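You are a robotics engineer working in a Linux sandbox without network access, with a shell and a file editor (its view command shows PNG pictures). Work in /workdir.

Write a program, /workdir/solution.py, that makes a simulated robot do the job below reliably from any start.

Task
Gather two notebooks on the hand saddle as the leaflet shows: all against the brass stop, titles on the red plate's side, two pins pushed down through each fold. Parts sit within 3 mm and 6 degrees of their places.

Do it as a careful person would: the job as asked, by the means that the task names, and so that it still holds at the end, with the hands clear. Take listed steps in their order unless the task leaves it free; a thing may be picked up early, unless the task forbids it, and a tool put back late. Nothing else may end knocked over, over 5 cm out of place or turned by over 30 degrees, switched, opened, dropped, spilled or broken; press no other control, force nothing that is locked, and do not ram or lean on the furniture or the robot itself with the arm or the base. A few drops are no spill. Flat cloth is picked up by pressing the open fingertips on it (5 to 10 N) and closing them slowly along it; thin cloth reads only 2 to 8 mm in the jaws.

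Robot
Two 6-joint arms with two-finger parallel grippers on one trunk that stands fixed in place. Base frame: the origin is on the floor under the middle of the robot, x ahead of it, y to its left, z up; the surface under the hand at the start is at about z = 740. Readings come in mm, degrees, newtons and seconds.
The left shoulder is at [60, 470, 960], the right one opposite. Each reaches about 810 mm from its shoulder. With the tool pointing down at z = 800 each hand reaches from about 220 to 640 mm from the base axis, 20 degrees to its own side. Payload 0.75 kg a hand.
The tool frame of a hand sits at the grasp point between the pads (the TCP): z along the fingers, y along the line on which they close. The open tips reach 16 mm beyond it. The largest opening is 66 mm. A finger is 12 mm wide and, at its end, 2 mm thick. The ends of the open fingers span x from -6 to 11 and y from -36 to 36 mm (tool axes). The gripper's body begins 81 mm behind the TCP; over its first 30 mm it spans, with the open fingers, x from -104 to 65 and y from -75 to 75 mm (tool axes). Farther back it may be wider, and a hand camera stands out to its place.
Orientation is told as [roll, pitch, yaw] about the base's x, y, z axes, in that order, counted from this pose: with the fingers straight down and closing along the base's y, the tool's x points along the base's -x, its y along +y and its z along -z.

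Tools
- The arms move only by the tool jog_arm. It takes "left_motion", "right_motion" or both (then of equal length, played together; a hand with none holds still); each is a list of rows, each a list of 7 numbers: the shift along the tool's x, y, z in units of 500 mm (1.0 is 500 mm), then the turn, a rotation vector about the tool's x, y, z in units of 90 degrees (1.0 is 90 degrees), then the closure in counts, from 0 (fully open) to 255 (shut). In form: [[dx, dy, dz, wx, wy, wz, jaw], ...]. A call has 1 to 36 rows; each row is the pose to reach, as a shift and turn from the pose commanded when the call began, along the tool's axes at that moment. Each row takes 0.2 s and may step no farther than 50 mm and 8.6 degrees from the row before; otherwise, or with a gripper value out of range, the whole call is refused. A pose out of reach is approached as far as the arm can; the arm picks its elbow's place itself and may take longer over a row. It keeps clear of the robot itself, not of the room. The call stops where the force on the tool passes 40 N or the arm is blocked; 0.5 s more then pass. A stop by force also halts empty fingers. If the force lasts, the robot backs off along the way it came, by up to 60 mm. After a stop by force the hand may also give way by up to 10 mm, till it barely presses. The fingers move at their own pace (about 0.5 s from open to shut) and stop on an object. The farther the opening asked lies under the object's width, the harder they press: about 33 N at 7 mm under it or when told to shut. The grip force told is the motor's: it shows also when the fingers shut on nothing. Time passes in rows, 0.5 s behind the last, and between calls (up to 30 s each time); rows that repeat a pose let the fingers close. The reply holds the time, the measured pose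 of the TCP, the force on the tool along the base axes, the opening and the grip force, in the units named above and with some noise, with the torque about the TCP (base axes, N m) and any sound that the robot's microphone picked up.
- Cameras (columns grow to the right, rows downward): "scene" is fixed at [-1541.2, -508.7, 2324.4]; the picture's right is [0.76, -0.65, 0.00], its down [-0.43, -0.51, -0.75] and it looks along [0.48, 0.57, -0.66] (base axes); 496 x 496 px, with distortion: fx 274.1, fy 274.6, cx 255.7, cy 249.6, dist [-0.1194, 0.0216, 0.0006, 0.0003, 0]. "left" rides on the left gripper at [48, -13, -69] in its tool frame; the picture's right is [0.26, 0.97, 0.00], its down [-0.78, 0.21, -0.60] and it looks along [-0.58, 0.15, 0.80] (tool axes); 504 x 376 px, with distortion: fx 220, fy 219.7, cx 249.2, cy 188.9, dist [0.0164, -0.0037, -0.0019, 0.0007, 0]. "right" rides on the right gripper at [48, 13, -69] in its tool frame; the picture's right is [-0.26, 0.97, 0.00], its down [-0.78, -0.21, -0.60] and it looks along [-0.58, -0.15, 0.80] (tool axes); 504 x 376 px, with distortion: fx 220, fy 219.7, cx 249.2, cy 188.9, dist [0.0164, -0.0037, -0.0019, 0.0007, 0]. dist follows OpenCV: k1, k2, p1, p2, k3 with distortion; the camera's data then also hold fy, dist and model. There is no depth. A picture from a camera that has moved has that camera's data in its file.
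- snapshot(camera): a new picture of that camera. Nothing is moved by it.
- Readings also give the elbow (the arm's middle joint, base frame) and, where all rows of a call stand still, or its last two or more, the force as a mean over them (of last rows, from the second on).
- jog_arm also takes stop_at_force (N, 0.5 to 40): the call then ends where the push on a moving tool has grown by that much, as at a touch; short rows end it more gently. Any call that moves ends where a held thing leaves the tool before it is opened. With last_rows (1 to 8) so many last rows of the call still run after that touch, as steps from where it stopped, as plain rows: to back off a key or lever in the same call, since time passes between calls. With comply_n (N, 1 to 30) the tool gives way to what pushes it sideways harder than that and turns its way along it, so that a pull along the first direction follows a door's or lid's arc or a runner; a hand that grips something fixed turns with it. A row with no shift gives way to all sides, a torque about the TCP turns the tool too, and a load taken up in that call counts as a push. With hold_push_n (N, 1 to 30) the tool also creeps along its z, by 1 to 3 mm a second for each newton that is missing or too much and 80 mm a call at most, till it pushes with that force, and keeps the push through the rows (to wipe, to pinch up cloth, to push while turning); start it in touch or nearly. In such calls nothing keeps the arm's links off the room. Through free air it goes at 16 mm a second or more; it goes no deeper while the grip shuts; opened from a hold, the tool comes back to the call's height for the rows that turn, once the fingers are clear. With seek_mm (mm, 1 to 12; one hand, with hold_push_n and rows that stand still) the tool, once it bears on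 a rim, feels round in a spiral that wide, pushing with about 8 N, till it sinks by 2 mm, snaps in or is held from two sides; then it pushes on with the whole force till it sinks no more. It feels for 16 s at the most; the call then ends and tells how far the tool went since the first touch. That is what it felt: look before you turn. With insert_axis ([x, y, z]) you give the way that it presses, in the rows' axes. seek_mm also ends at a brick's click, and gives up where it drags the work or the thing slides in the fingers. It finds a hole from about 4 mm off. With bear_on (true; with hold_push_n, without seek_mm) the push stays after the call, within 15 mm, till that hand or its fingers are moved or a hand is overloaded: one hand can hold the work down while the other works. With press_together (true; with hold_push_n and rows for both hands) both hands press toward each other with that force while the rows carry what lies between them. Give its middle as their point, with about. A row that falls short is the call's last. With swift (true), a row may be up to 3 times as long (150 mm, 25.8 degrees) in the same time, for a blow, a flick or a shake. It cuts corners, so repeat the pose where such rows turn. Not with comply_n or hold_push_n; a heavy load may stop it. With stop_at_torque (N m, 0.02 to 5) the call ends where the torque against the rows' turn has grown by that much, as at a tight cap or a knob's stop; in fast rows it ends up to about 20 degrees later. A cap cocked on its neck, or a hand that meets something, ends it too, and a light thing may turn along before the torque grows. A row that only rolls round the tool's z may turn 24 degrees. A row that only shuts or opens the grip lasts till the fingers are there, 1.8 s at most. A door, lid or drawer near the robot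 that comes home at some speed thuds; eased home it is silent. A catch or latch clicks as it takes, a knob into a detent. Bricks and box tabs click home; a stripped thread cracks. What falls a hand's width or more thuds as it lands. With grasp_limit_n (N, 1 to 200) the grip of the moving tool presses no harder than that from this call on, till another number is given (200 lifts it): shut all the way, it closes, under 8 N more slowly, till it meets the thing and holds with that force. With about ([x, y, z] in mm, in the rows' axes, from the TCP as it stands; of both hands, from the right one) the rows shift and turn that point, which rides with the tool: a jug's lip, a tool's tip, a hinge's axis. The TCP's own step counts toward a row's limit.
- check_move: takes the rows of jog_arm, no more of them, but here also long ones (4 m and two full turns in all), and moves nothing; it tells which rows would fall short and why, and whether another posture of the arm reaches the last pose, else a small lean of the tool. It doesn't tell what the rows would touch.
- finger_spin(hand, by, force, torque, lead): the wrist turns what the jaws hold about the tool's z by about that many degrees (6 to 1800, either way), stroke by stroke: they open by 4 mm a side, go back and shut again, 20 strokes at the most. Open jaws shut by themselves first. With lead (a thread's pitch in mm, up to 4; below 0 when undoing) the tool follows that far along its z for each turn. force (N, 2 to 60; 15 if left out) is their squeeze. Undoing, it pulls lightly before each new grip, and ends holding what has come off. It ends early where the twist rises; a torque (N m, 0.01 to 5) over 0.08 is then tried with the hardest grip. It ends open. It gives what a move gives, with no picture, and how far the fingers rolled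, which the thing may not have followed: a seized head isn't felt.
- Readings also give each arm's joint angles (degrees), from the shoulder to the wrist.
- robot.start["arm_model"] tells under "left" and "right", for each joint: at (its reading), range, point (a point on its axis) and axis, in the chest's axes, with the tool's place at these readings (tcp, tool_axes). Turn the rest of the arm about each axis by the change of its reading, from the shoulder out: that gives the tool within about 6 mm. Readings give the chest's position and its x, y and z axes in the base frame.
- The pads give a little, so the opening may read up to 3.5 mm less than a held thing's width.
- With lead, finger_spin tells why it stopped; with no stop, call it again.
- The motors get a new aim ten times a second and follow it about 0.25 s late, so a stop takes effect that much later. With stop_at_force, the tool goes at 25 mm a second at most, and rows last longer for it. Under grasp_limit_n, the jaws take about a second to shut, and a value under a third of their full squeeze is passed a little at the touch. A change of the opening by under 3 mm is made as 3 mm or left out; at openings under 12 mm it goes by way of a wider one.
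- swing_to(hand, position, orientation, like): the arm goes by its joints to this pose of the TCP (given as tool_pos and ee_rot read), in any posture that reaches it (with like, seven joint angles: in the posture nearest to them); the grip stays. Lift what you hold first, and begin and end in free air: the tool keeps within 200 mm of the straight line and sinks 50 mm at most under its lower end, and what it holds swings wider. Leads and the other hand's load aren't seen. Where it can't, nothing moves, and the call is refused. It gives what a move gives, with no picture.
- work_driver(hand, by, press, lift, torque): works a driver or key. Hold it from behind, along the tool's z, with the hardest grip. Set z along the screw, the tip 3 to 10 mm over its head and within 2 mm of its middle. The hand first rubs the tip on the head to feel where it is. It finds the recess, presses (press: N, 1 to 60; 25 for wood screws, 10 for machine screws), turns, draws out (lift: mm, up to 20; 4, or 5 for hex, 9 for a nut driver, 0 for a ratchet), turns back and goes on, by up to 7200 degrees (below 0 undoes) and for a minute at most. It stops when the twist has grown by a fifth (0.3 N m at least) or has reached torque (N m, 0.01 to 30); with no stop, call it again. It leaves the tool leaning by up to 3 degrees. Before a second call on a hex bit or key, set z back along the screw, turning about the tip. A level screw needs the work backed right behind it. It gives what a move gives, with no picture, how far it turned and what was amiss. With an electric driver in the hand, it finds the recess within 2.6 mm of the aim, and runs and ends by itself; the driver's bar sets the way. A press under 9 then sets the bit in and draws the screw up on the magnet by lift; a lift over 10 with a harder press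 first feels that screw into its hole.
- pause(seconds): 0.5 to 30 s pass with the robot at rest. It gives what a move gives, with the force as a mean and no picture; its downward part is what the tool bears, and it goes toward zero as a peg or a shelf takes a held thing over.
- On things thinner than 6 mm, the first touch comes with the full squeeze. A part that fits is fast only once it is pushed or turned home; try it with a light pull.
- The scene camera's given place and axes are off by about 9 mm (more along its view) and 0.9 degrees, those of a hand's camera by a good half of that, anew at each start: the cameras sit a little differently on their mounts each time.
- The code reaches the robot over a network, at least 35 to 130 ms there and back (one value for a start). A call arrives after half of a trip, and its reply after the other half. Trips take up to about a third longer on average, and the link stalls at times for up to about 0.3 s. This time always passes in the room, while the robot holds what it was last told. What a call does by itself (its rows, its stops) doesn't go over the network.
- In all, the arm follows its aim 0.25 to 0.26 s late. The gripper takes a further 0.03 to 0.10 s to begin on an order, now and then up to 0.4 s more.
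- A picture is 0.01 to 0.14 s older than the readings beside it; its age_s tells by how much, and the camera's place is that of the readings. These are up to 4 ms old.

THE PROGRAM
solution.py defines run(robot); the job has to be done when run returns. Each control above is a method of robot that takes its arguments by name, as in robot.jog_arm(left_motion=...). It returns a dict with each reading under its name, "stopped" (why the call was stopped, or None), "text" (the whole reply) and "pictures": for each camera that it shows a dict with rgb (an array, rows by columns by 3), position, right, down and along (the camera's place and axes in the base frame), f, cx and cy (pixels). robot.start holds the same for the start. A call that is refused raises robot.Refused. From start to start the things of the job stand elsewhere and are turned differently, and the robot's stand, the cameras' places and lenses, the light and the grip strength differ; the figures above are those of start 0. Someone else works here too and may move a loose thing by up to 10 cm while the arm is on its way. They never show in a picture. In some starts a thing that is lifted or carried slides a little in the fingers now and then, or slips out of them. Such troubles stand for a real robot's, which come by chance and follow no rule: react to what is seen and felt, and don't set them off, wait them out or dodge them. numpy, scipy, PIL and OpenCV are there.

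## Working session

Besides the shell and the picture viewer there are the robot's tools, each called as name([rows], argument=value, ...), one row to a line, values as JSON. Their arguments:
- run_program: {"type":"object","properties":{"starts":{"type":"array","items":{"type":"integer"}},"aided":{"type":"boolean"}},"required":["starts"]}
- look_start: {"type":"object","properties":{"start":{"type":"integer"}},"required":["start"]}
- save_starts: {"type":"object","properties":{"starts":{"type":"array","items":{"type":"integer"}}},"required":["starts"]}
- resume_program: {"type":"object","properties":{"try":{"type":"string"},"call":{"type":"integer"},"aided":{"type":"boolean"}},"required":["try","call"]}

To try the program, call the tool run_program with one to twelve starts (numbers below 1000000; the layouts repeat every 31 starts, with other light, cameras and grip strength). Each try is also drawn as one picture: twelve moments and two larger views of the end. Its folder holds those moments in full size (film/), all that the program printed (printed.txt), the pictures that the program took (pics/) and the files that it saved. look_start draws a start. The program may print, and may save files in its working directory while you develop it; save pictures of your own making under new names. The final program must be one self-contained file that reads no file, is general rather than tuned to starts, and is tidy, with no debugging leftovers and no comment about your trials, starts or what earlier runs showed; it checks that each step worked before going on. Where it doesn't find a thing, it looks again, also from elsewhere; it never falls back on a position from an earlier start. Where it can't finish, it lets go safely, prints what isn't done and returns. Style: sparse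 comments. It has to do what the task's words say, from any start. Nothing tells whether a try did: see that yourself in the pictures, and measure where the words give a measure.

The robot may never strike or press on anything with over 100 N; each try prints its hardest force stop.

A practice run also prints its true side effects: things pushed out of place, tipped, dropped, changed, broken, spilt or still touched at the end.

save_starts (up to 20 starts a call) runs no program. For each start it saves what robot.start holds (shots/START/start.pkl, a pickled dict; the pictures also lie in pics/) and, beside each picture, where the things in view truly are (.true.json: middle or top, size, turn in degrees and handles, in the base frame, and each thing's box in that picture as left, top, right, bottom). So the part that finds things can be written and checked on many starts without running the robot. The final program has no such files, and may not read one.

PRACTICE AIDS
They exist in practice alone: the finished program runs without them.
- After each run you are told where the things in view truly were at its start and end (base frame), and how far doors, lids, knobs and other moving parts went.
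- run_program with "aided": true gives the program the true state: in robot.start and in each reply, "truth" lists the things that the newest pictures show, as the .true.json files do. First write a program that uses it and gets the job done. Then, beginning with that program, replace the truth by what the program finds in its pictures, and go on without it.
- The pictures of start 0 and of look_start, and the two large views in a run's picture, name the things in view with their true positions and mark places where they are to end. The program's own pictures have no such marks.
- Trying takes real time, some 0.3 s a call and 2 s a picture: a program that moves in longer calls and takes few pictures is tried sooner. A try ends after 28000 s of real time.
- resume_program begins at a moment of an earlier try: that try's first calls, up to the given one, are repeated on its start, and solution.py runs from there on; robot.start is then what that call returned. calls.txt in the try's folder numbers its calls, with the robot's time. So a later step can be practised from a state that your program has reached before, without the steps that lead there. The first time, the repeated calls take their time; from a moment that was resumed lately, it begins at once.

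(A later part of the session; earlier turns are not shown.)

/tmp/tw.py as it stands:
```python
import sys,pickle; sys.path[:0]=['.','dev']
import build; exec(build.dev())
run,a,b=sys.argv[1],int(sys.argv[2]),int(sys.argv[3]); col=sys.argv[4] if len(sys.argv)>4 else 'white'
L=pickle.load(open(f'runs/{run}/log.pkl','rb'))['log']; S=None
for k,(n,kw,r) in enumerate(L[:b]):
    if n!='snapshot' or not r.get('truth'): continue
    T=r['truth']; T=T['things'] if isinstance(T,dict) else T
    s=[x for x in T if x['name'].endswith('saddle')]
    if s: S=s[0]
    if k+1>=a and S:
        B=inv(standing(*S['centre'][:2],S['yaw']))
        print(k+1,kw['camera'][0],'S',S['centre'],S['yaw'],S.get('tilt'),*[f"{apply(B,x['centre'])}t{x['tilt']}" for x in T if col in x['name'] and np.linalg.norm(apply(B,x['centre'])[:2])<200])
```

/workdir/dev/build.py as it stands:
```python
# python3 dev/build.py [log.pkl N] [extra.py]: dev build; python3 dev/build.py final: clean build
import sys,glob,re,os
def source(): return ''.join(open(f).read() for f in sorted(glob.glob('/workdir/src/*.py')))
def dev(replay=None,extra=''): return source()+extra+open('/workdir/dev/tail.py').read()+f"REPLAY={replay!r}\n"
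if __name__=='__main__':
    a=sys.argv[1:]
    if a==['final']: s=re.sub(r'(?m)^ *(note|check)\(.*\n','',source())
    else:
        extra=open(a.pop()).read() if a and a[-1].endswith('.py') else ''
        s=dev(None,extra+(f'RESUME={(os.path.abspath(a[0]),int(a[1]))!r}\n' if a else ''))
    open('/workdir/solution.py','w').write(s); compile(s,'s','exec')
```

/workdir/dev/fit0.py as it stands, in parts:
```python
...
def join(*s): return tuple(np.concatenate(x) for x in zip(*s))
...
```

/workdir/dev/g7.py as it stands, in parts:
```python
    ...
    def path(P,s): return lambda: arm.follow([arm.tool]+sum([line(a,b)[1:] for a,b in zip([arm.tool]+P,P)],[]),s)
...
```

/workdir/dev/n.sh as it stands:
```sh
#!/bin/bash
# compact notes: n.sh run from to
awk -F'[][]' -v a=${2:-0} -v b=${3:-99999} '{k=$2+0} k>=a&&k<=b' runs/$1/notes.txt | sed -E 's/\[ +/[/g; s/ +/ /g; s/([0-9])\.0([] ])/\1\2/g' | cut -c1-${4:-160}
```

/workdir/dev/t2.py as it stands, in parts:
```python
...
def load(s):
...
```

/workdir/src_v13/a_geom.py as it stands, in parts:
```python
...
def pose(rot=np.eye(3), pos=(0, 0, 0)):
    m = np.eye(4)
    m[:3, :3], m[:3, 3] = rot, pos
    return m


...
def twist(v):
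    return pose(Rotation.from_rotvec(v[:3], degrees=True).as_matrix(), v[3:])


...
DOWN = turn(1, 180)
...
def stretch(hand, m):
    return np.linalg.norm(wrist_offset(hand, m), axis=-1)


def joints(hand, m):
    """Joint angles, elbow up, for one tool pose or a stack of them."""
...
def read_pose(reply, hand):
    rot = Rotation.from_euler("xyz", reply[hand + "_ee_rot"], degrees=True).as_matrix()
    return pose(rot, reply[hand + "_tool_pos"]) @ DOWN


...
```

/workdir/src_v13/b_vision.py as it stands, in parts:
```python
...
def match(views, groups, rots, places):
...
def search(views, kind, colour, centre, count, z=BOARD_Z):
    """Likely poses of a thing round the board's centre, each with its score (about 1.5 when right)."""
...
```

```bash
cd /workdir && cat > dev/q7.py <<'EOF'
import sys,pickle; sys.path[:0]=['.','dev']
import build; exec(build.dev())
np.set_printoptions(precision=1,suppress=True,linewidth=200)
run,h,a,b=sys.argv[1],sys.argv[2],int(sys.argv[3]),int(sys.argv[4])
L=pickle.load(open(f'runs/{run}/log.pkl','rb'))['log']; cmd=None
for k,(n,kw,r) in enumerate(L[:b]):
    if n=='snapshot' or isinstance(r,str): continue
    if n=='swing_to':
        if kw['hand']!=h: continue
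        cmd=pose(Rotation.from_euler('xyz',kw['orientation'],degrees=True).as_matrix(),kw['position'])@DOWN; P=[cmd]
    elif h+'_motion' in kw:
        P=[cmd@twist(np.r_[np.array(x[3:6])*90,np.array(x[:3])*500]) for x in kw[h+'_motion']]; cmd=P[-1]
    else: continue
    if k+1>=a:
        m=read_pose(r,h); q=joints(h,m)
        print(k+1,n[:3],len(P),'cmd',joints(h,cmd),round(stretch(h,cmd),1),'miss',q-joints(h,cmd),round(stretch(h,m),1),'j3',r[h+'_joint angles'][2],'z%.1f'%m[2,3],r[h+'_opening'],(r['stopped'] or '')[:30])
EOF
python3 dev/q7.py 051_start125 left 137 205
```

```text
138 jog 25 cmd [ 24.9  56.4  28.4 -18.2  88.4  91.1] 599.0 miss [-0.1  1.2 -0.9  0.3  0.9 -0.8] 599.7 j3 0.0 z906.0 36.3 
140 jog 6 cmd [ 24.4  60.5  27.5 -17.5  90.0  92.1] 599.8 miss [ 0.2 -0.2  2.1 -0.1 -1.0  0.3] 598.1 j3 0.0 z868.2 36.3 
142 jog 6 cmd [ 24.6  56.9  35.9 -17.7  83.9  94.3] 591.8 miss [-0.0  2.3  0.3  0.2 -0.0 -0.3] 591.5 j3 0.0 z843.5 36.3 
144 jog 4 cmd [ 24.6  58.4  34.8 -17.6  84.9  93.8] 593.1 miss [-0.0  1.1  0.0  0.0  0.5 -0.2] 593.0 j3 0.0 z848.3 36.3 
145 jog 4 cmd [ 24.6  58.3  35.0 -17.6  84.8  93.7] 592.9 miss [0.0 1.8 0.1 0.2 0.2 0.1] 592.8 j3 0.0 z840.0 36.3 
146 jog 4 cmd [ 24.6  58.7  34.3 -17.7  85.3  93.7] 593.7 miss [0.1 1.5 0.4 0.0 0.0 0.2] 593.2 j3 0.0 z841.8 36.3 
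147 jog 4 cmd [ 24.7  58.7  34.2 -17.9  85.4  93.8] 593.7 miss [ 0.1  1.4  0.6  0.2 -0.1  0.1] 593.0 j3 0.0 z841.9 36.3 
148 jog 7 cmd [ 24.7  58.7  34.2 -17.9  85.4  93.8] 593.7 miss [ 0.0  1.4  0.2  0.0  0.1 -0.0] 593.5 j3 0.0 z844.4 3.2 
149 jog 3 cmd [ 24.7  58.7  34.2 -17.9  85.4  93.8] 593.7 miss [ 0.1  1.4 -0.3  0.0  0.6  0.0] 594.1 j3 0.0 z847.4 16.2 
151 jog 4 cmd [ 24.7  59.0  33.6 -18.0  85.8  93.9] 594.4 miss [0.1 1.8 0.4 0.1 0.3 0.2] 594.0 j3 0.0 z839.1 16.2 
152 jog 4 cmd [ 24.7  58.8  33.8 -17.9  85.5  94.1] 594.1 miss [ 0.1  1.7 -0.0  0.1  0.4  0.3] 594.1 j3 0.0 z843.5 16.2 
153 jog 4 cmd [ 24.7  58.9  33.7 -18.0  85.6  94.2] 594.2 miss [ 0.1  1.5  0.2  0.1  0.2 -0.0] 594.0 j3 0.0 z844.3 16.2 
154 jog 4 cmd [ 24.7  58.8  33.9 -18.1  85.5  94.2] 594.0 miss [ 0.1  1.7  0.3  0.1 -0.0  0.1] 593.7 j3 0.0 z841.5 16.2 
155 jog 7 cmd [ 24.7  58.8  33.9 -18.1  85.5  94.2] 594.0 miss [ 0.1  1.8  0.2  0.1 -0.0  0.1] 593.8 j3 0.0 z841.3 6.2 
156 jog 3 cmd [ 24.7  58.8  33.9 -18.1  85.5  94.2] 594.0 miss [0.1 1.5 0.2 0.2 0.2 0.1] 593.8 j3 0.0 z843.5 16.2 
158 jog 7 cmd [ 24.7  58.8  33.9 -18.1  85.5  94.2] 594.0 miss [ 0.1  1.5  0.7  0.1 -0.1  0.2] 593.3 j3 0.0 z842.0 5.5 
159 jog 3 cmd [ 24.7  58.8  33.9 -18.1  85.5  94.2] 594.0 miss [0.1 1.3 0.2 0.2 0.3 0.1] 593.8 j3 0.0 z845.9 16.5 
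161 jog 4 cmd [ 24.7  59.1  33.1 -18.1  86.0  94.2] 594.9 miss [0.0 1.0 0.0 0.0 0.4 0.1] 594.8 j3 0.0 z851.1 16.5 
162 jog 4 cmd [ 24.7  58.9  33.5 -18.0  85.6  94.2] 594.4 miss [ 0.1  2.1 -0.8  0.1  0.6 -0.1] 595.2 j3 0.0 z844.4 16.5 
163 jog 4 cmd [ 24.7  59.3  32.7 -18.1  86.2  94.0] 595.2 miss [ 0.0  1.4 -0.9  0.2  1.1 -0.1] 596.1 j3 0.0 z851.4 16.5 
164 jog 4 cmd [ 24.7  59.4  32.5 -18.0  86.4  94.0] 595.5 miss [ 0.1  1.3  0.9  0.3 -0.1  0.3] 594.6 j3 0.0 z843.1 16.5 
165 jog 7 cmd [ 24.7  59.4  32.5 -18.0  86.4  94.0] 595.5 miss [ 0.1  1.4  1.0  0.2 -0.3  0.3] 594.4 j3 0.0 z840.9 6.2 
166 jog 3 cmd [ 24.7  59.4  32.5 -18.0  86.4  94.0] 595.5 miss [ 0.1  1.3  1.3  0.1 -0.5  0.3] 594.1 j3 0.0 z841.2 16.2 
168 jog 4 cmd [ 24.8  59.6  32.2 -18.4  86.5  94.2] 595.7 miss [-0.0  1.1 -0.2  0.1  0.4 -0.1] 595.9 j3 0.0 z850.8 16.2 
169 jog 4 cmd [ 24.8  59.4  32.8 -18.3  86.2  94.1] 595.2 miss [ 0.0  1.6 -0.1  0.2  0.2 -0.0] 595.3 j3 0.0 z844.1 16.2 
170 jog 7 cmd [ 24.8  59.4  32.8 -18.3  86.2  94.1] 595.2 miss [ 0.0  1.2 -0.3  0.1  0.3 -0.2] 595.5 j3 0.0 z850.2 2.9 
171 jog 3 cmd [ 24.8  59.4  32.8 -18.3  86.2  94.1] 595.2 miss [-0.0  1.4  0.6  0.1 -0.2 -0.1] 594.6 j3 0.0 z843.0 15.9 
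173 jog 4 cmd [ 24.8  59.7  32.3 -18.5  85.6  94.0] 595.6 miss [-0.1  1.4  0.2  0.2  0.1  0.1] 595.5 j3 0.0 z845.3 15.9 
174 jog 4 cmd [ 24.8  59.4  32.8 -18.5  85.3  94.1] 595.2 miss [ 0.1  1.8  0.4  0.2  0.0 -0.0] 594.8 j3 0.0 z840.3 15.9 
175 jog 4 cmd [ 24.9  59.6  32.4 -18.7  85.5  94.1] 595.5 miss [ 0.0  1.6 -0.4  0.1  0.6  0.2] 595.9 j3 0.0 z846.3 15.9 
176 jog 4 cmd [ 24.9  59.6  32.5 -18.7  85.5  94.2] 595.4 miss [0.0 1.6 0.1 0.1 0.1 0.1] 595.4 j3 0.0 z843.9 15.9 
177 jog 7 cmd [ 24.9  59.6  32.5 -18.7  85.5  94.2] 595.4 miss [ 0.0  1.5 -0.6  0.1  0.6 -0.1] 596.0 j3 0.0 z848.5 0.0 
178 jog 3 cmd [ 24.9  59.6  32.5 -18.7  85.5  94.2] 595.4 miss [ 0.0  1.5 -0.6  0.1  0.6 -0.1] 596.0 j3 0.0 z848.3 16.0 
180 jog 4 cmd [ 24.9  59.9  31.7 -18.7  86.0  94.0] 596.2 miss [ 0.1  1.3  0.2  0.1 -0.1  0.1] 596.0 j3 0.0 z846.1 16.0 
181 jog 4 cmd [ 24.8  59.6  32.3 -18.7  85.7  94.0] 595.6 miss [ 0.0  1.5  0.7  0.3 -0.1  0.0] 595.0 j3 0.0 z841.4 16.0 
182 jog 4 cmd [ 24.8  59.5  32.4 -18.7  85.5  94.0] 595.5 miss [ 0.1  1.6 -0.0  0.3  0.5 -0.0] 595.5 j3 0.0 z844.0 16.0 
183 jog 7 cmd [ 24.8  59.5  32.4 -18.7  85.5  94.0] 595.5 miss [ 0.0  1.5  0.7  0.0 -0.2  0.0] 594.8 j3 0.0 z842.0 5.5 
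184 jog 3 cmd [ 24.8  59.5  32.4 -18.7  85.5  94.0] 595.5 miss [ 0.0  1.5  0.6  0.0 -0.1  0.0] 594.9 j3 0.0 z842.3 16.4 
186 jog 4 cmd [ 24.9  60.0  31.5 -19.1  86.1  94.0] 596.4 miss [-0.1  0.8  0.2  0.3  0.3 -0.1] 596.2 j3 0.0 z851.7 16.4 
187 jog 4 cmd [ 24.9  59.6  32.2 -18.8  85.6  93.9] 595.7 miss [ 0.0  1.5  0.9  0.2 -0.1 -0.0] 594.8 j3 0.0 z841.3 16.4 
188 jog 4 cmd [ 24.9  59.5  32.5 -18.9  85.4  94.0] 595.5 miss [ 0.0  1.7  1.1  0.3 -0.4 -0.0] 594.4 j3 0.0 z838.4 16.4 
189 jog 4 cmd [ 24.8  58.9  33.5 -18.8  84.7  94.1] 594.4 miss [ 0.0  0.8  0.9  0.2 -0.1  0.4] 593.5 j3 0.0 z849.3 16.4 
190 jog 7 cmd [ 24.8  58.9  33.5 -18.8  84.7  94.1] 594.4 miss [ 0.1  0.8  0.8  0.2 -0.2  0.2] 593.5 j3 0.0 z849.5 0.0 
191 jog 3 cmd [ 24.8  58.9  33.5 -18.8  84.7  94.1] 594.4 miss [ 0.1  0.8  0.9  0.2 -0.3  0.2] 593.5 j3 0.0 z848.9 16.0 
193 jog 4 cmd [ 24.8  58.9  33.6 -18.8  84.6  94.2] 594.3 miss [-0.1  1.7 -0.6  0.4  0.5 -0.0] 594.9 j3 0.0 z846.2 16.0 
194 jog 4 cmd [ 24.7  59.1  33.1 -18.5  84.9  94.2] 594.8 miss [-0.0  1.5 -0.1  0.1  0.2  0.0] 595.0 j3 0.0 z846.8 16.0 
195 jog 4 cmd [ 24.7  59.1  33.3 -18.4  84.8  94.1] 594.7 miss [ 0.0  1.6 -0.3  0.1  0.2  0.1] 595.0 j3 0.0 z846.3 16.0 
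196 jog 4 cmd [ 24.7  59.1  33.3 -18.4  84.9  94.2] 594.7 miss [-0.0  1.6  0.7  0.3 -0.2 -0.0] 594.0 j3 0.0 z839.9 16.0 
197 jog 7 cmd [ 24.7  59.1  33.3 -18.4  84.9  94.2] 594.7 miss [-0.0  1.6  0.7  0.1 -0.2  0.0] 594.0 j3 0.0 z840.7 6.2 
198 jog 3 cmd [ 24.7  59.1  33.3 -18.4  84.9  94.2] 594.7 miss [-0.0  1.6  0.6  0.1 -0.1 -0.0] 594.1 j3 0.0 z841.1 16.2 
200 jog 4 cmd [ 24.8  59.6  32.3 -18.9  85.5  94.0] 595.6 miss [-0.2  1.0  1.6  0.3 -0.6 -0.1] 594.0 j3 0.0 z842.7 16.2 
201 jog 4 cmd [ 24.8  59.0  33.4 -18.8  84.8  93.9] 594.6 miss [-0.1  1.6  1.1  0.2 -0.4  0.1] 593.4 j3 0.0 z838.8 16.2 
202 jog 4 cmd [ 24.8  58.5  34.3 -18.6  84.2  93.9] 593.7 miss [-0.0  1.6  1.0  0.1 -0.6  0.3] 592.5 j3 0.0 z839.7 16.2 
203 jog 4 cmd [ 24.8  58.1  35.0 -18.6  83.6  94.1] 592.8 miss [-0.1  1.0  1.1  0.3 -0.3  0.1] 591.6 j3 0.0 z846.1 16.2 
204 jog 7 cmd [ 24.8  58.1  35.0 -18.6  83.6  94.1] 592.8 miss [-0.0  1.0  0.7  0.3 -0.0  0.1] 592.0 j3 0.0 z848.1 0.0 
205 jog 3 cmd [ 24.8  58.1  35.0 -18.6  83.6  94.1] 592.8 miss [-0.1  1.0  0.2  0.3  0.3 -0.1] 592.6 j3 0.0 z851.4 16.0 
```

```bash
cd /workdir && dev/n.sh 051_start141 305 420 150; python3 /tmp/tw.py 051_start141 340 700 purple | awk 'NR%6==1' | head -40
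```

```text
[305] drag 7.8 [-11.4 1.1 79.6]
[306] drag 7.8 [22.1 1.7 79.6] 34.1 [-17.7 9.3 2] [21.1 51.2 44.4 29.5 73.8 112.2]
[309] pick teal sup0.80/55 S0.85/153 est[-74.1 -0.1 96] rpy[0 -0 -0] true[-74.1 -0.1 96] y0 t0
[309] facing 2.5
[309] pushed gap 0.1
[309] plan purple cover 1 right 1.8 True LEAF along40 across-20 off65 cam-1 [0 0 0 106 0 60]
[312] pick purple sup0.93/59 S0.00/0 est[321.7 -124.4 42.5] rpy[-0.3 -0.7 -0.1] true[321.9 -125 43] y0 t0
[312] facing 2.5
[314] pick purple sup1.00/63 S0.00/0 est[320.3 -124.7 42.4] rpy[0.1 -0.5 -0.2] true[321.9 -125 43] y0 t0
[314] facing 2.5
[316] pick purple sup0.97/61 S0.00/0 est[321 -124.9 42.4] rpy[0.3 -0.1 -0.3] true[321.9 -125 43] y0 t0
[316] facing 2.5
[320] leaf 0.0
[323] held purple sup0.97/62 S0.00/0 est[320.6 -125.2 90.5] rpy[0.5 -0.1 -0.2] true[321.9 -125 91] y0 t0 hand[61.2 -14 47.3] F[1.1 0.8 -5.6] o0.0
[325] held purple sup0.98/62 S0.67/15 est[105.9 -2.1 203.2] rpy[0.4 0.2 0.3] true[106.1 -1.6 202] y0 t0 hand[61.1 -14.4 48.6] F[-12.2 -5.8 -1.6] o0.0
[325] saddle 24 0.75
[326] saddle 91 0.78
[328] held purple sup0.98/62 S0.90/20 est[104.4 1 157.1] rpy[0.7 0.2 0] true[105.2 1.5 155] y0 t0 hand[60.2 -14.6 48.9] F[1.3 0.7 2.5] o0.0
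[330] held purple sup0.97/62 S0.89/62 est[107.5 3.4 120.1] rpy[0.7 -0 -0.2] true[108.3 3.3 118] y0 t0 hand[60.1 -15.2 48.9] F[0.4 0.5 2.3] o0.0
[334] left purple sup0.62/53 S0.85/101 est[105.9 -0.1 96] rpy[-0 0 0] true[105.1 -0.5 96] y0 t0
[334] slide plan purple cover right 5.1 along44 across-12 off56 cam-1
[336] pick purple sup0.68/56 S0.78/128 est[106.5 -0.2 96] rpy[0.2 0.1 0.1] true[105.1 -0.5 96] y0 t0
[336] facing 2.5
[338] pick purple sup0.60/57 S0.65/104 est[106.3 -0.2 96.1] rpy[0.1 0.1 0.2] true[105.1 -0.5 96] y0 t0
[338] facing 2.5
[341] drag 8.4 [54.9 -1.2 82.8]
[342] drag 8.4 [22.6 -1.1 82.2] 32.3 [-19 -13.1 4.7] [27.6 57.6 39 37.6 61.1 96]
[345] pick purple sup0.70/57 S0.79/179 est[74.3 0.1 96] rpy[-0 0 0] true[74.1 0.1 96] y0 t0
[345] facing 2.5
[345] pushed gap 0.3
[345] pin plan 39 left 4 along-42 across-31 off39 cam-1
[348] pick red sup1.00/29 S0.80/151 est[8 -248 28.4] rpy[2.3 -3 86.8] true[7.9 -249.8 30] y0 t4
[350] pick red sup1.00/37 S0.84/128 est[7.8 -247.1 28.4] rpy[1.9 -3.8 86.8] true[7.9 -249.8 30] y0 t4
[352] pick red sup0.89/38 S0.69/99 est[7.9 -247.5 28.4] rpy[2.8 -2 86.9] true[7.9 -249.8 30] y0 t4
[354] grip 11.7
[356] held red sup0.89/28 S0.74/129 est[8.5 -247.9 68.8] rpy[2 1.5 86.9] true[8.9 -249.8 70] y0 t1 hand[16.9 -1 26.8] F[0.5 -0.7 -4] o11.7
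[358] saddle 19 1.0
[359] saddle 105 0.82
[360] post [114.1 -128 87.9] own [-8.1 -5.9 -0]
[364] tip 0.83/29 [1 0.2 5.5] 1 -2 err[0 1.7 -0.5] tilt1/1
[371] tip 0.79/29 [1 1.5 6.3] 0.7 -2 err[-0 1.6 -0.7] tilt0/1
[377] tip 0.77/30 [-0.7 2.1 6.9] 0.3 -1.75 err[0.1 1.3 -0.1] tilt0/0
[383] tip 0.76/29 [-0.3 1.4 8.2] -0.5 -2.25 err[-0.3 0.7 -0.8] tilt0/0
[386] odd steel0.42/26
[386] tip 0.92/24 [0.6 0.4 -12.8] 1 None err[0.3 1.7 0.2] tilt1/1
[389] odd steel0.41/29
[389] tip 0.77/22 [0.3 1.5 -16.7] 1.6 None err[-0.6 1.7 -0.7] tilt0/1
[392] odd purple0.41/64
[393] refit 0.4 0.87 30 [-0.8 -1.8 0.1]
[393] tip 0.83/24 [7.3 2.7 -17.5] 15.3 None err[1.6 1.6 -0.5] tilt1/2
[395] refit 0.61 0.84 170 [0.7 1.5 0.1]
[395] odd purple0.38/64
[396] tip 0.83/23 [7.7 1.4 -17.1] 17 None err[0.8 0.3 -0.1] tilt2/3
[398] odd purple0.39/64
[399] tip 0.92/24 [13.5 4.9 -16.8] 18.4 None err[2.2 2.1 0.1] tilt3/5
[399] MISS [-1.2 0]
[401] odd purple0.38/64
[402] tip 0.88/32 [-7.2 -1 9.1] -4.4 None err[-0.7 2 -0.3] tilt9/8
[406] odd purple0.36/64
[407] tip 0.88/33 [-0.5 1.2 10.6] -1.4 None err[-0.4 1.4 -0.6] tilt7/7
[416] odd purple0.34/64
[417] tip 0.91/33 [0.4 1 9.1] -2.1 None err[-0.7 1.2 -1.1] tilt7/6
345 r S [597.0, 67.0, 824.0] -87.0 0 [74.1  0.1 96.0]t0
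359 r S [597.0, 67.0, 824.0] -87.0 0 [74.1  0.1 96.0]t0
376 r S [597.0, 67.0, 824.0] -87.0 0 [74.1  0.1 96.0]t0
388 r S [597.0, 67.0, 824.0] -87.0 0 [74.1  0.1 96.0]t0
398 r S [597.0, 67.0, 824.0] -87.0 0 [82.1 -0.3 96.0]t0
416 r S [597.0, 67.0, 824.0] -87.0 0 [77.1 -0.0 96.0]t0
431 r S [597.0, 67.0, 824.0] -87.0 0 [77.1 -0.0 96.0]t0
448 r S [597.0, 67.0, 824.0] -87.0 0 [77.1 -0.0 95.0]t0
463 r S [597.0, 67.0, 824.0] -87.0 0 [77.1 -0.0 96.0]t0
490 r S [597.0, 67.0, 824.0] -87.0 0 [77.1 -0.0 96.0]t0
502 r S [597.0, 67.0, 824.0] -87.0 0 [77.1 -0.0 96.0]t0
515 r S [597.0, 67.0, 824.0] -87.0 0 [77.1 -0.0 96.0]t0
528 r S [597.0, 67.0, 824.0] -87.0 0 [77.1 -0.0 96.0]t0
540 r S [597.0, 67.0, 824.0] -87.0 0 [77.1 -0.0 96.0]t0
562 r S [597.0, 67.0, 824.0] -87.0 0 [77.1 -0.0 96.0]t0
583 r S [597.0, 67.0, 824.0] -87.0 0 [77.1 -0.0 95.0]t1
599 r S [597.0, 67.0, 824.0] -87.0 0 [77.1 -0.0 96.0]t0
615 r S [597.0, 67.0, 824.0] -87.0 0 [77.1 -0.0 96.0]t0
630 r S [597.0, 67.0, 824.0] -87.0 0 [78.1 -0.1 95.0]t1
639 r S [597.0, 67.0, 824.0] -87.0 0 [78.1 -0.1 96.0]t0
651 r S [597.0, 67.0, 824.0] -87.0 0 [78.1 -0.1 96.0]t0
663 r S [597.0, 67.0, 824.0] -87.0 0 [78.1 -0.1 96.0]t0
678 l S [597.0, 67.0, 824.0] -87.0 0 [78.1 -0.1 96.0]t0
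693 l S [597.0, 67.0, 824.0] -87.0 0 [78.1 -0.1 96.0]t0
```

```bash
cd /workdir && grep -n "def truerr" -A12 dev/tail.py; cat > dev/g11.py <<'EOF'
import re,glob,sys,numpy as np
for f in sorted(glob.glob('runs/0[45]*/notes.txt')):
    L=[l for l in open(f) if re.search(r'\] (tip|MISS|done|pin plan)',l)]
    seq=[];x=None
    for l in L:
        if 'pin plan' in l: x=float(l.split()[3]); continue
        m=re.match(r'\[(\d+)\] tip \S+ \[(.*?)\] (\S+) (\S+) err\[(.*?)\]',l)
        if m:
            e=np.array(m[2].split(),float); t=e-np.array(m[5].split(),float)
            if e[2]<0: seq.append((int(m[1]),t,float(m[3])))
            continue
        if 'MISS' in l and seq and min(s[1][2] for s in seq)<-13:
            print(f.split('/')[1],x,' '.join(f"{k}:{t[0]:.1f},{t[1]:.1f},{t[2]:.0f}/{F:.0f}N" for k,t,F in seq))
        seq=[]
EOF
python3 dev/g11.py | head -70
```

```text
138:def truerr(job,pin):
139-    sc=job.scene; t,s=true_thing(pin,sc),true_thing(job.saddle,sc)
140-    if not(t and s): return ''
141-    S=sc.frame(job.saddle); yaw=s['yaw']+180*(np.cos(np.radians(s['yaw']-heading(S)))<0); m=inv(S)@sc.frame(pin)
142-    return f"err{apply(m,(0,0,-30))-apply(inv(standing(*s['centre'][:2],yaw)),t['centre'])} tilt{np.degrees(np.arccos(m[2,2])):.0f}/{t['tilt']}"
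043_start100 39.0 992:0.6,-5.3,-15/4N
043_start100 39.0 1026:3.6,-5.3,-14/2N
043_start100 39.0 1070:0.4,-6.2,-15/3N
043_start100 39.0 1109:1.4,-4.9,-14/2N
043_start96 -39.0 720:-2.2,-0.7,-6/7N 723:-0.1,-0.2,-23/-0N 727:-0.9,0.1,-42/11N
043_start97 39.0 507:0.6,-0.6,-13/-1N 510:-0.6,0.3,-21/-1N
043_start97 39.0 523:1.3,-0.8,-12/2N 526:-0.6,0.2,-20/2N 530:-1.0,0.9,-42/9N
043_start97 39.0 542:-0.2,-0.6,-12/3N 545:-0.9,-0.3,-22/-0N 549:-0.9,0.8,-42/13N
043_start97 39.0 562:1.2,-0.9,-13/-1N 565:-0.5,3.4,-22/1N
043_start97 39.0 585:3.1,-0.9,-11/0N 588:0.5,0.4,-21/0N
043_start97 39.0 602:2.2,-0.7,-13/0N 605:-0.3,2.7,-23/4N
043_start98 -39.0 792:0.9,-0.9,-14/2N 795:4.3,0.1,-26/1N
047_start105 -109.0 558:-1.2,-0.8,-12/0N 561:0.1,1.0,-20/1N 565:0.4,1.1,-42/9N
047_start105 -109.0 616:-2.3,-1.1,-11/2N 619:0.1,0.1,-23/-0N 623:0.3,1.3,-42/10N
047_start105 -109.0 638:-1.4,0.2,-13/1N 641:0.1,0.9,-22/-1N 645:0.4,1.3,-42/11N
047_start105 -109.0 673:-2.7,-1.4,-12/2N 676:-1.2,0.8,-17/4N 680:2.5,5.6,-18/22N
047_start105 -109.0 706:-3.0,-0.7,-9/3N 709:-1.1,1.2,-19/-2N 713:0.2,1.0,-42/5N
051_start141 39.0 386:0.3,-1.3,-13/1N 389:0.9,-0.2,-16/2N 393:5.7,1.1,-17/15N 396:6.9,1.1,-17/17N 399:11.3,2.8,-17/18N
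051_start141 39.0 1144:2.2,-6.2,-14/4N
051_start141 39.0 1526:4.6,-5.1,-15/4N
051_start141 39.0 1696:1.6,-6.3,-16/2N
```

```bash
cd /workdir && for c in white yellow blue; do python3 /tmp/tw.py 051_start141 356 403 $c | tail -12 | awk 'NR%3==0'; done; sed -n 175,297p src/a_geom.py
```

```text
388 r S [597.0, 67.0, 824.0] -87.0 0 [-74.1  -0.1  84.0]t0 [75.1  0.1 84.0]t0
393 l S [597.0, 67.0, 824.0] -87.0 0 [-74.1  -0.1  84.0]t0 [79.1 -0.1 83.0]t0
398 r S [597.0, 67.0, 824.0] -87.0 0 [-74.1  -0.1  84.0]t0 [82.1 -0.3 83.0]t0
402 l S [597.0, 67.0, 824.0] -87.0 0 [-74.1  -0.1  84.0]t0 [80.1 -0.2 84.0]t0
388 r S [597.0, 67.0, 824.0] -87.0 0 [74.1  0.1 88.0]t0 [-74.1  -0.1  88.0]t0
393 l S [597.0, 67.0, 824.0] -87.0 0 [78.1 -0.1 88.0]t0 [-74.1  -0.1  88.0]t0
398 r S [597.0, 67.0, 824.0] -87.0 0 [81.1 -0.2 88.0]t0 [-74.1  -0.1  88.0]t0
402 l S [597.0, 67.0, 824.0] -87.0 0 [79.1 -0.1 88.0]t0 [-74.1  -0.1  88.0]t0
388 r S [597.0, 67.0, 824.0] -87.0 0 [-74.1  -0.1  92.0]t0 [74.1  0.1 92.0]t0
393 l S [597.0, 67.0, 824.0] -87.0 0 [-74.1  -0.1  92.0]t0 [78.1 -0.1 92.0]t0
398 r S [597.0, 67.0, 824.0] -87.0 0 [-74.1  -0.1  92.0]t0 [81.1 -0.2 92.0]t0
402 l S [597.0, 67.0, 824.0] -87.0 0 [-74.1  -0.1  92.0]t0 [77.1 -0.0 92.0]t0
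def read_pose(reply, hand):
    rot = Rotation.from_euler("xyz", reply[hand + "_ee_rot"], degrees=True).as_matrix()
    return pose(rot, reply[hand + "_tool_pos"]) @ DOWN


def camera_pose(picture):
    u, _, vt = np.linalg.svd(np.array([picture["right"], picture["down"], picture["along"]], float).T)
    return pose(u @ vt, picture["position"])


def climb(score, mean, spread, rounds=8, count=600):
    """Cross-entropy search for the arguments with the highest score."""
    rng = np.random.default_rng(0)
    mean, spread = np.array(mean, float), np.array(spread, float)
    best, top, floor = mean, -np.inf, spread * 0.03
    for _ in range(rounds):
        tries = mean + rng.normal(size=(count, len(mean))) * spread
        tries[0] = best
        scores = score(tries)
        order = np.argsort(-scores)
        best, top = tries[order[0]], scores[order[0]]
        elite = tries[order[:max(8, count // 30)]]
        mean, spread = elite[:len(elite) // 2].mean(0), 0.8 * elite.std(0) + 0.15 * spread + floor
    return best, top


# ---------------------------------------------------------------- shapes

class Shape:
    """Edges with the normals of their two faces, the triangles that hide things, and convex hulls."""

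    def __init__(self, *prisms):
        self.edges, self.face_a, self.face_b, self.crease, self.triangles = (
            np.concatenate(part) for part in zip(*prisms))
        self.hulls = [hull(part[0].reshape(-1, 3)) for part in prisms]


def hull(points):
    """Rows of normal and offset, so that the largest product with a point is about its distance."""
    normals = np.unique(np.r_[ConvexHull(points).equations[:, :3], np.eye(3), -np.eye(3)].round(5), axis=0)
    return np.c_[normals, -(points @ normals.T).max(0)]


def prism(profile, x0, x1, place=np.eye(4), creases=(True, True), caps=True):
    a = np.array(profile, float)
    b, n = np.roll(a, -1, 0), len(a)
    normal = unit(np.c_[np.zeros(n), (b - a)[:, 1], -(b - a)[:, 0]]) @ place[:3, :3].T
    along = np.tile(place[:3, 0], (n, 1))
    a0, a1, b0, b1 = (apply(place, np.c_[np.full(n, x), p]) for p in (a, b) for x in (x0, x1))
    edges = np.concatenate([np.stack(pair, 1) for pair in ((a0, a1), (a0, b0), (a1, b1))])
    triangles = [np.stack((a0, a1, b1), 1), np.stack((a0, b1, b0), 1)]
    if caps:
        triangles += [np.array([(p[0], p[i], p[i + 1]) for i in range(1, n - 1)]) for p in (a0, a1)]
    return (edges, np.r_[normal, normal, normal], np.r_[np.roll(normal, 1, 0), -along, along],
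            np.repeat(creases, (n, 2 * n)), np.concatenate(triangles))


def mirrored(half):
    return list(half) + [(-y, z) for y, z in half[::-1] if y]


def fold_shape(foot, card):
    outline = mirrored([(foot - card * 0.94, 0), (foot, card * 0.34), (1.41, 85.0), (0.83, 85.75), (0, FOLD_HEIGHT)])
    return Shape(prism(outline + [(0, 84.4)], -FOLD_LENGTH / 2, FOLD_LENGTH / 2, creases=(False, False), caps=False))


def ring(radius, count=16):
    angles = np.arange(count) * 2 * np.pi / count
    return np.c_[np.cos(angles), np.sin(angles)] * radius


SHAPES = {
    "board": Shape(prism(mirrored([(160, -12), (160, 0)]), -420, 420)),
    "saddle": Shape(prism(mirrored([(54.6, 0), (54.6, 12.6)]), -164.4, 164.4),
                    prism(mirrored([(40.7, 12.6), (1.3, RIDGE_Z)]), -154.8, 154.8),
                    prism(mirrored([(52.5, 12.6), (7.1, 144)]), -3.7, 3.7)),
    "section": fold_shape(32.4, 1.2),
    "cover": fold_shape(32.0, 0.9),
    "pin": Shape(prism(ring(6.4), -PIN_HEAD + 0.15, -0.15, turn(1, -90), creases=(False, False))),
}
TABLE = np.array([(0, 0, 1, -TABLE_Z)])
LEAFLET = hull(np.r_[grid((-300, 300), (220, 520), [-12]), grid((-300, 300), (365, 520), [280])])
AROUND_BOARD = [LEAFLET, hull(grid((-900, -585), (-20, 520), (-12, 280))), np.array([(-1, 0, 0, 640)])]
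ROBOT = [hull(grid((-300, 180), (-650, 650), (740, 840)))] + [hull(grid((0, 130), (400 * s, 540 * s), (840, 1000))) for s in (1, -1)]
PIN_BLOCK = hull(grid((-12, 12), (-12, 12), (-PIN_LENGTH, -38)))


def hidden(eye, points, triangles):
    rays, a = points - eye, triangles[:, 0]
    e1, e2, s = triangles[:, 1] - a, triangles[:, 2] - a, eye - a
    det = -rays @ np.cross(e1, e2).T
    det[np.abs(det) < 1e-9] = 1e-9
    q = np.cross(s, e1)
    u, v, t = rays @ np.cross(e2, s).T / det, rays @ q.T / det, (e2 * q).sum(1) / det
    ahead = (1 - t) * np.linalg.norm(rays, axis=1)[:, None] > 1.0
    return ((u >= 0) & (v >= 0) & (u + v <= 1) & (t > 0) & ahead).any(1)


def finger_hulls(opening):
    """Convex pieces of both fingers, in the tool's frame."""
    blade = [(-1.7, 0, 16), (8.1, 0, 16), (8.1, 2.5, 16), (-1.7, 2.5, 16),
             (-24, 5.8, -45), (20.5, 5.8, -45), (20.5, 28.5, -45), (-24, 28.5, -45)]
    root = [(-19, 4.5, -30), (17.5, 4.5, -30), (17.5, 22, -30), (10, 38, -42), (0, 45, -52),
            (-30, 6, -70), (22, 6, -70), (20, 52, -70), (-30, 52, -70)]
    return [(np.array(piece, float) + (0, opening / 2 - 0.2, 0)) * (1, s, 1) for s in (1, -1) for piece in (blade, root)]


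BODY_BOXES = [grid(*spans) for spans in (((-32, 32), (-75, 75), (-111, -72)), ((-104, 65), (-32, 32), (-125, -81)),
                                         ((34, 66), (-32, 32), (-81, -58)), ((-42, 42), (-42, 42), (-235, -125)))]


def finger_outline(opening):
    """Points on the outline of both fingertips, their tangents and a point inside the finger."""
    y = opening / 2 - 0.2
    lines = [((-1.7, y, 16), (-14.65, y + 3.5, -19), 12), ((-1.7, y, 16), (8.1, y, 16), 5),
             ((8.1, y + 2.33, 16), (13.1, y + 13.1, -9), 12)]
    rows = []
    for s in (1, -1):
        for a, b, count in lines:
            a, b = np.multiply(a, (1, s, 1)), np.multiply(b, (1, s, 1))
            rows += [(a + t * (b - a), unit(b - a), (3, s * (y + 2), 2)) for t in np.linspace(0.15, 0.85, count)]
    return [np.array(column, float) for column in zip(*rows)]
```

```bash
cd /workdir && dev/n.sh 047_start105 540 750 120 | grep -v "odd\|refit" | awk '/MISS|done|post/ || /tip/ && $0 ~ /-[0-9.]+\] [-0-9.]+ None/'; cat > dev/g12.py <<'EOF'
import re,glob,sys,numpy as np
R=[]
for f in sorted(glob.glob('runs/04[4-9]*/notes.txt')+glob.glob('runs/05*/notes.txt')):
    L=[l for l in open(f) if re.search(r'\] (tip|MISS|done|pin plan)',l)]
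    seq=[];x=None
    for l in L:
        if 'pin plan' in l: x=float(l.split()[3]); continue
        m=re.match(r'\[(\d+)\] tip (\S+)/(\d+) \[(.*?)\] (\S+) (\S+) err\[(.*?)\]',l)
        if m:
            e=np.array(m[4].split(),float); t=e-np.array(m[7].split(),float)
            if e[2]<0: seq.append((int(m[1]),e,t,float(m[5]),float(m[2])))
            continue
        if 'done' in l and len(seq)>=3: R.append((f.split('/')[1],x,seq))
        seq=[]
print(len(R))
for k in range(3):
    print(k,'est z',np.percentile([r[2][k][1][2] for r in R],[0,2,10,50,90,98,100]).round(1),'true z',np.percentile([r[2][k][2][2] for r in R],[0,2,10,50,90,98,100]).round(1))
    print('  true x*sign',np.percentile([r[2][k][2][0]*np.sign(r[1]) for r in R],[0,2,10,50,90,98,100]).round(1),'y',np.percentile([r[2][k][2][1] for r in R],[0,2,10,50,90,98,100]).round(1),'F',np.percentile([r[2][k][3] for r in R],[0,10,50,90,100]).round(1),'sup',np.percentile([r[2][k][4] for r in R],[0,2,10,50]).round(2))
for r in R:
    if r[2][1][1][2]>-19: print(r[0],r[1],[(s[0],s[1].tolist(),s[2].round(1).tolist(),s[3]) for s in r[2][1:]])
EOF
python3 dev/g12.py
```

```text
[558] tip 0.68/19 [-1.4 -1.3 -11.6] 0.5 None err[-0.2 -0.5 0.4] tilt1/1
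[561] tip 0.69/16 [0.3 -0.1 -19.8] 0.6 None err[0.2 -1.1 0.2] tilt0/1
[565] tip 0.44/9 [0.9 0.9 -41.8] 9 None err[0.5 -0.2 0.2] tilt1/1
[565] MISS [-0.3 0]
[616] tip 0.63/19 [-1.5 -1.3 -10.6] 2.1 None err[0.8 -0.2 0.4] tilt2/2
[619] tip 0.67/15 [0.6 -0.1 -22.1] -0.3 None err[0.5 -0.2 0.9] tilt0/1
[623] tip 0.44/9 [1.2 0.9 -41.7] 10 None err[0.9 -0.4 0.3] tilt1/1
[623] MISS [-1.4 -0.2]
[638] tip 0.72/18 [-0.9 -0.9 -12] 1.2 None err[0.5 -1.1 1] tilt2/1
[641] tip 0.67/15 [0.6 -0.2 -21.5] -0.7 None err[0.5 -1.1 0.5] tilt0/0
[645] tip 0.44/9 [1.3 0.9 -41.3] 11.1 None err[0.9 -0.4 0.7] tilt1/1
[645] MISS [-0.1 -0.3]
[673] tip 0.75/20 [-2.5 -1.3 -10.7] 2.4 None err[0.2 0.1 1.3] tilt3/3
[676] tip 0.71/17 [-1.1 0.6 -16.5] 4.4 None err[0.1 -0.2 0.5] tilt0/1
[680] tip 0.74/19 [4.8 9.4 -20.7] 22.1 None err[2.3 3.8 -2.7] tilt3/14
[680] MISS [-2.2 -0.4]
[706] tip 0.70/23 [-2.9 -1.7 -10.9] 3.2 None err[0.1 -1 -2.2] tilt8/8
[709] tip 0.61/18 [-0.1 0 -22.8] -1.7 None err[1 -1.2 -3.8] tilt1/0
[713] tip 0.22/9 [1.2 0.4 -45.7] 5 None err[1 -0.6 -3.7] tilt1/1
[713] MISS [-3.2 -1.2]
[744] tip 0.91/22 [-2.5 -1.4 -11.1] 3.6 None err[0.4 0 -0.1] tilt1/1
[747] tip 0.69/16 [0.2 -0.7 -23.8] 2.6 None err[1.2 -0.5 -0.8] tilt0/1
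60
0 est z [-15.8 -15.8 -15.1 -12.4 -10.3  -9.4  -9.3] true z [-16.  -16.  -15.  -12.9 -10.   -9.9  -9.8]
  true x*sign [-1.8 -1.1 -0.5  1.1  2.2  2.8  2.9] y [-1.9 -1.7 -1.3 -0.4  1.7  2.4  2.6] F [-2.3 -0.9  0.8  2.6  3.6] sup [0.56 0.6  0.68 0.89]
1 est z [-26.8 -25.6 -22.8 -19.8 -18.2 -16.8 -16.4] true z [-27.  -25.6 -23.  -20.  -18.9 -17.  -17. ]
  true x*sign [-1.8 -1.6 -1.   0.   0.9  1.4  1.4] y [-2.7 -2.1 -1.5  0.1  1.5  2.3  2.8] F [-2.4 -1.   0.6  2.9  5.2] sup [0.57 0.61 0.69 0.94]
2 est z [-42.7 -42.6 -42.4 -42.  -41.4 -41.1 -40.9] true z [-42.9 -42.  -42.  -42.  -42.  -41.9 -41.9]
  true x*sign [-1.7 -1.3 -0.7 -0.1  0.7  1.4  1.6] y [-3.1 -2.8 -1.6  0.3  1.3  1.4  1.6] F [ 4.   5.7  8.7 10.6 12.7] sup [0.   0.08 0.55 1.  ]
047_start109 39.0 [(427, [-0.2, 0.5, -16.4], [0.4, 0.3, -17.0], 2.4), (431, [-0.8, 1.4, -42.2], [-0.1, 0.8, -41.9], 5.8)]
047_start110 -39.0 [(435, [1.5, 2.9, -18.7], [1.4, 2.3, -19.0], 1.1), (439, [0.7, 1.4, -42.0], [-0.1, 0.9, -42.0], 8.1)]
047_start110 -109.0 [(544, [0.1, -1.1, -18.4], [0.4, -0.1, -19.0], -0.1), (548, [1.3, 1.3, -42.3], [0.3, 0.9, -42.0], 8.7)]
047_start111 39.0 [(529, [0.1, -1.6, -17.6], [0.0, -1.5, -18.0], 0.8), (533, [-2.3, -2.0, -42.2], [-0.2, -1.6, -42.0], 7.0)]
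047_start113 39.0 [(374, [0.7, -0.8, -18.2], [0.5, -0.2, -18.0], 1.5), (378, [-1.3, 1.4, -42.4], [-0.2, 0.8, -42.0], 11.2)]
047_start113 109.0 [(486, [-0.3, 0.7, -17.9], [-0.5, 0.0, -19.0], 2.0), (490, [-1.6, 1.3, -41.1], [-0.3, 0.1, -42.0], 6.3)]
047_start115 -39.0 [(508, [-0.6, -0.6, -18.3], [0.9, 0.7, -19.0], 1.7), (512, [0.8, 1.3, -42.2], [1.3, 1.1, -42.0], 8.7)]
047_start115 109.0 [(571, [-1.2, 0.4, -17.0], [-0.3, 0.6, -17.0], 1.9), (575, [-1.9, 1.7, -42.5], [-0.2, 1.4, -42.0], 4.9)]
047_start94 109.0 [(761, [-0.6, -1.0, -18.9], [-0.7, -1.1, -19.0], 1.7), (765, [1.9, 0.8, -41.5], [0.8, 0.1, -42.0], 10.2)]
051_start119 -39.0 [(549, [0.8, -0.3, -17.2], [1.2, 0.0, -17.0], 2.0), (553, [2.5, -2.4, -42.2], [0.9, -1.0, -42.0], 10.2)]
051_start130 39.0 [(549, [-1.2, 1.4, -18.2], [-0.1, 1.9, -19.0], 5.2), (553, [-0.9, 1.0, -41.6], [0.1, 0.7, -42.0], 5.6)]
051_start130 109.0 [(640, [-0.2, 0.2, -18.9], [-0.1, 0.3, -19.0], 1.1), (644, [-1.7, 1.1, -42.1], [-0.5, 0.7, -42.0], 7.1)]
051_start130 -109.0 [(676, [-0.5, -2.1, -18.7], [-1.4, 0.2, -19.0], -0.1), (680, [0.2, -0.8, -42.0], [0.0, 0.2, -42.0], 4.6)]
051_start142 -109.0 [(647, [-0.9, -0.3, -18.8], [0.4, -1.7, -20.0], -1.0), (651, [-0.9, -2.8, -42.3], [0.0, -3.1, -42.0], 4.6)]
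051_start147 -39.0 [(547, [0.9, -0.0, -16.7], [0.8, 0.9, -17.0], 3.1), (551, [1.5, 1.8, -42.1], [-0.1, 1.3, -42.0], 10.6)]
```

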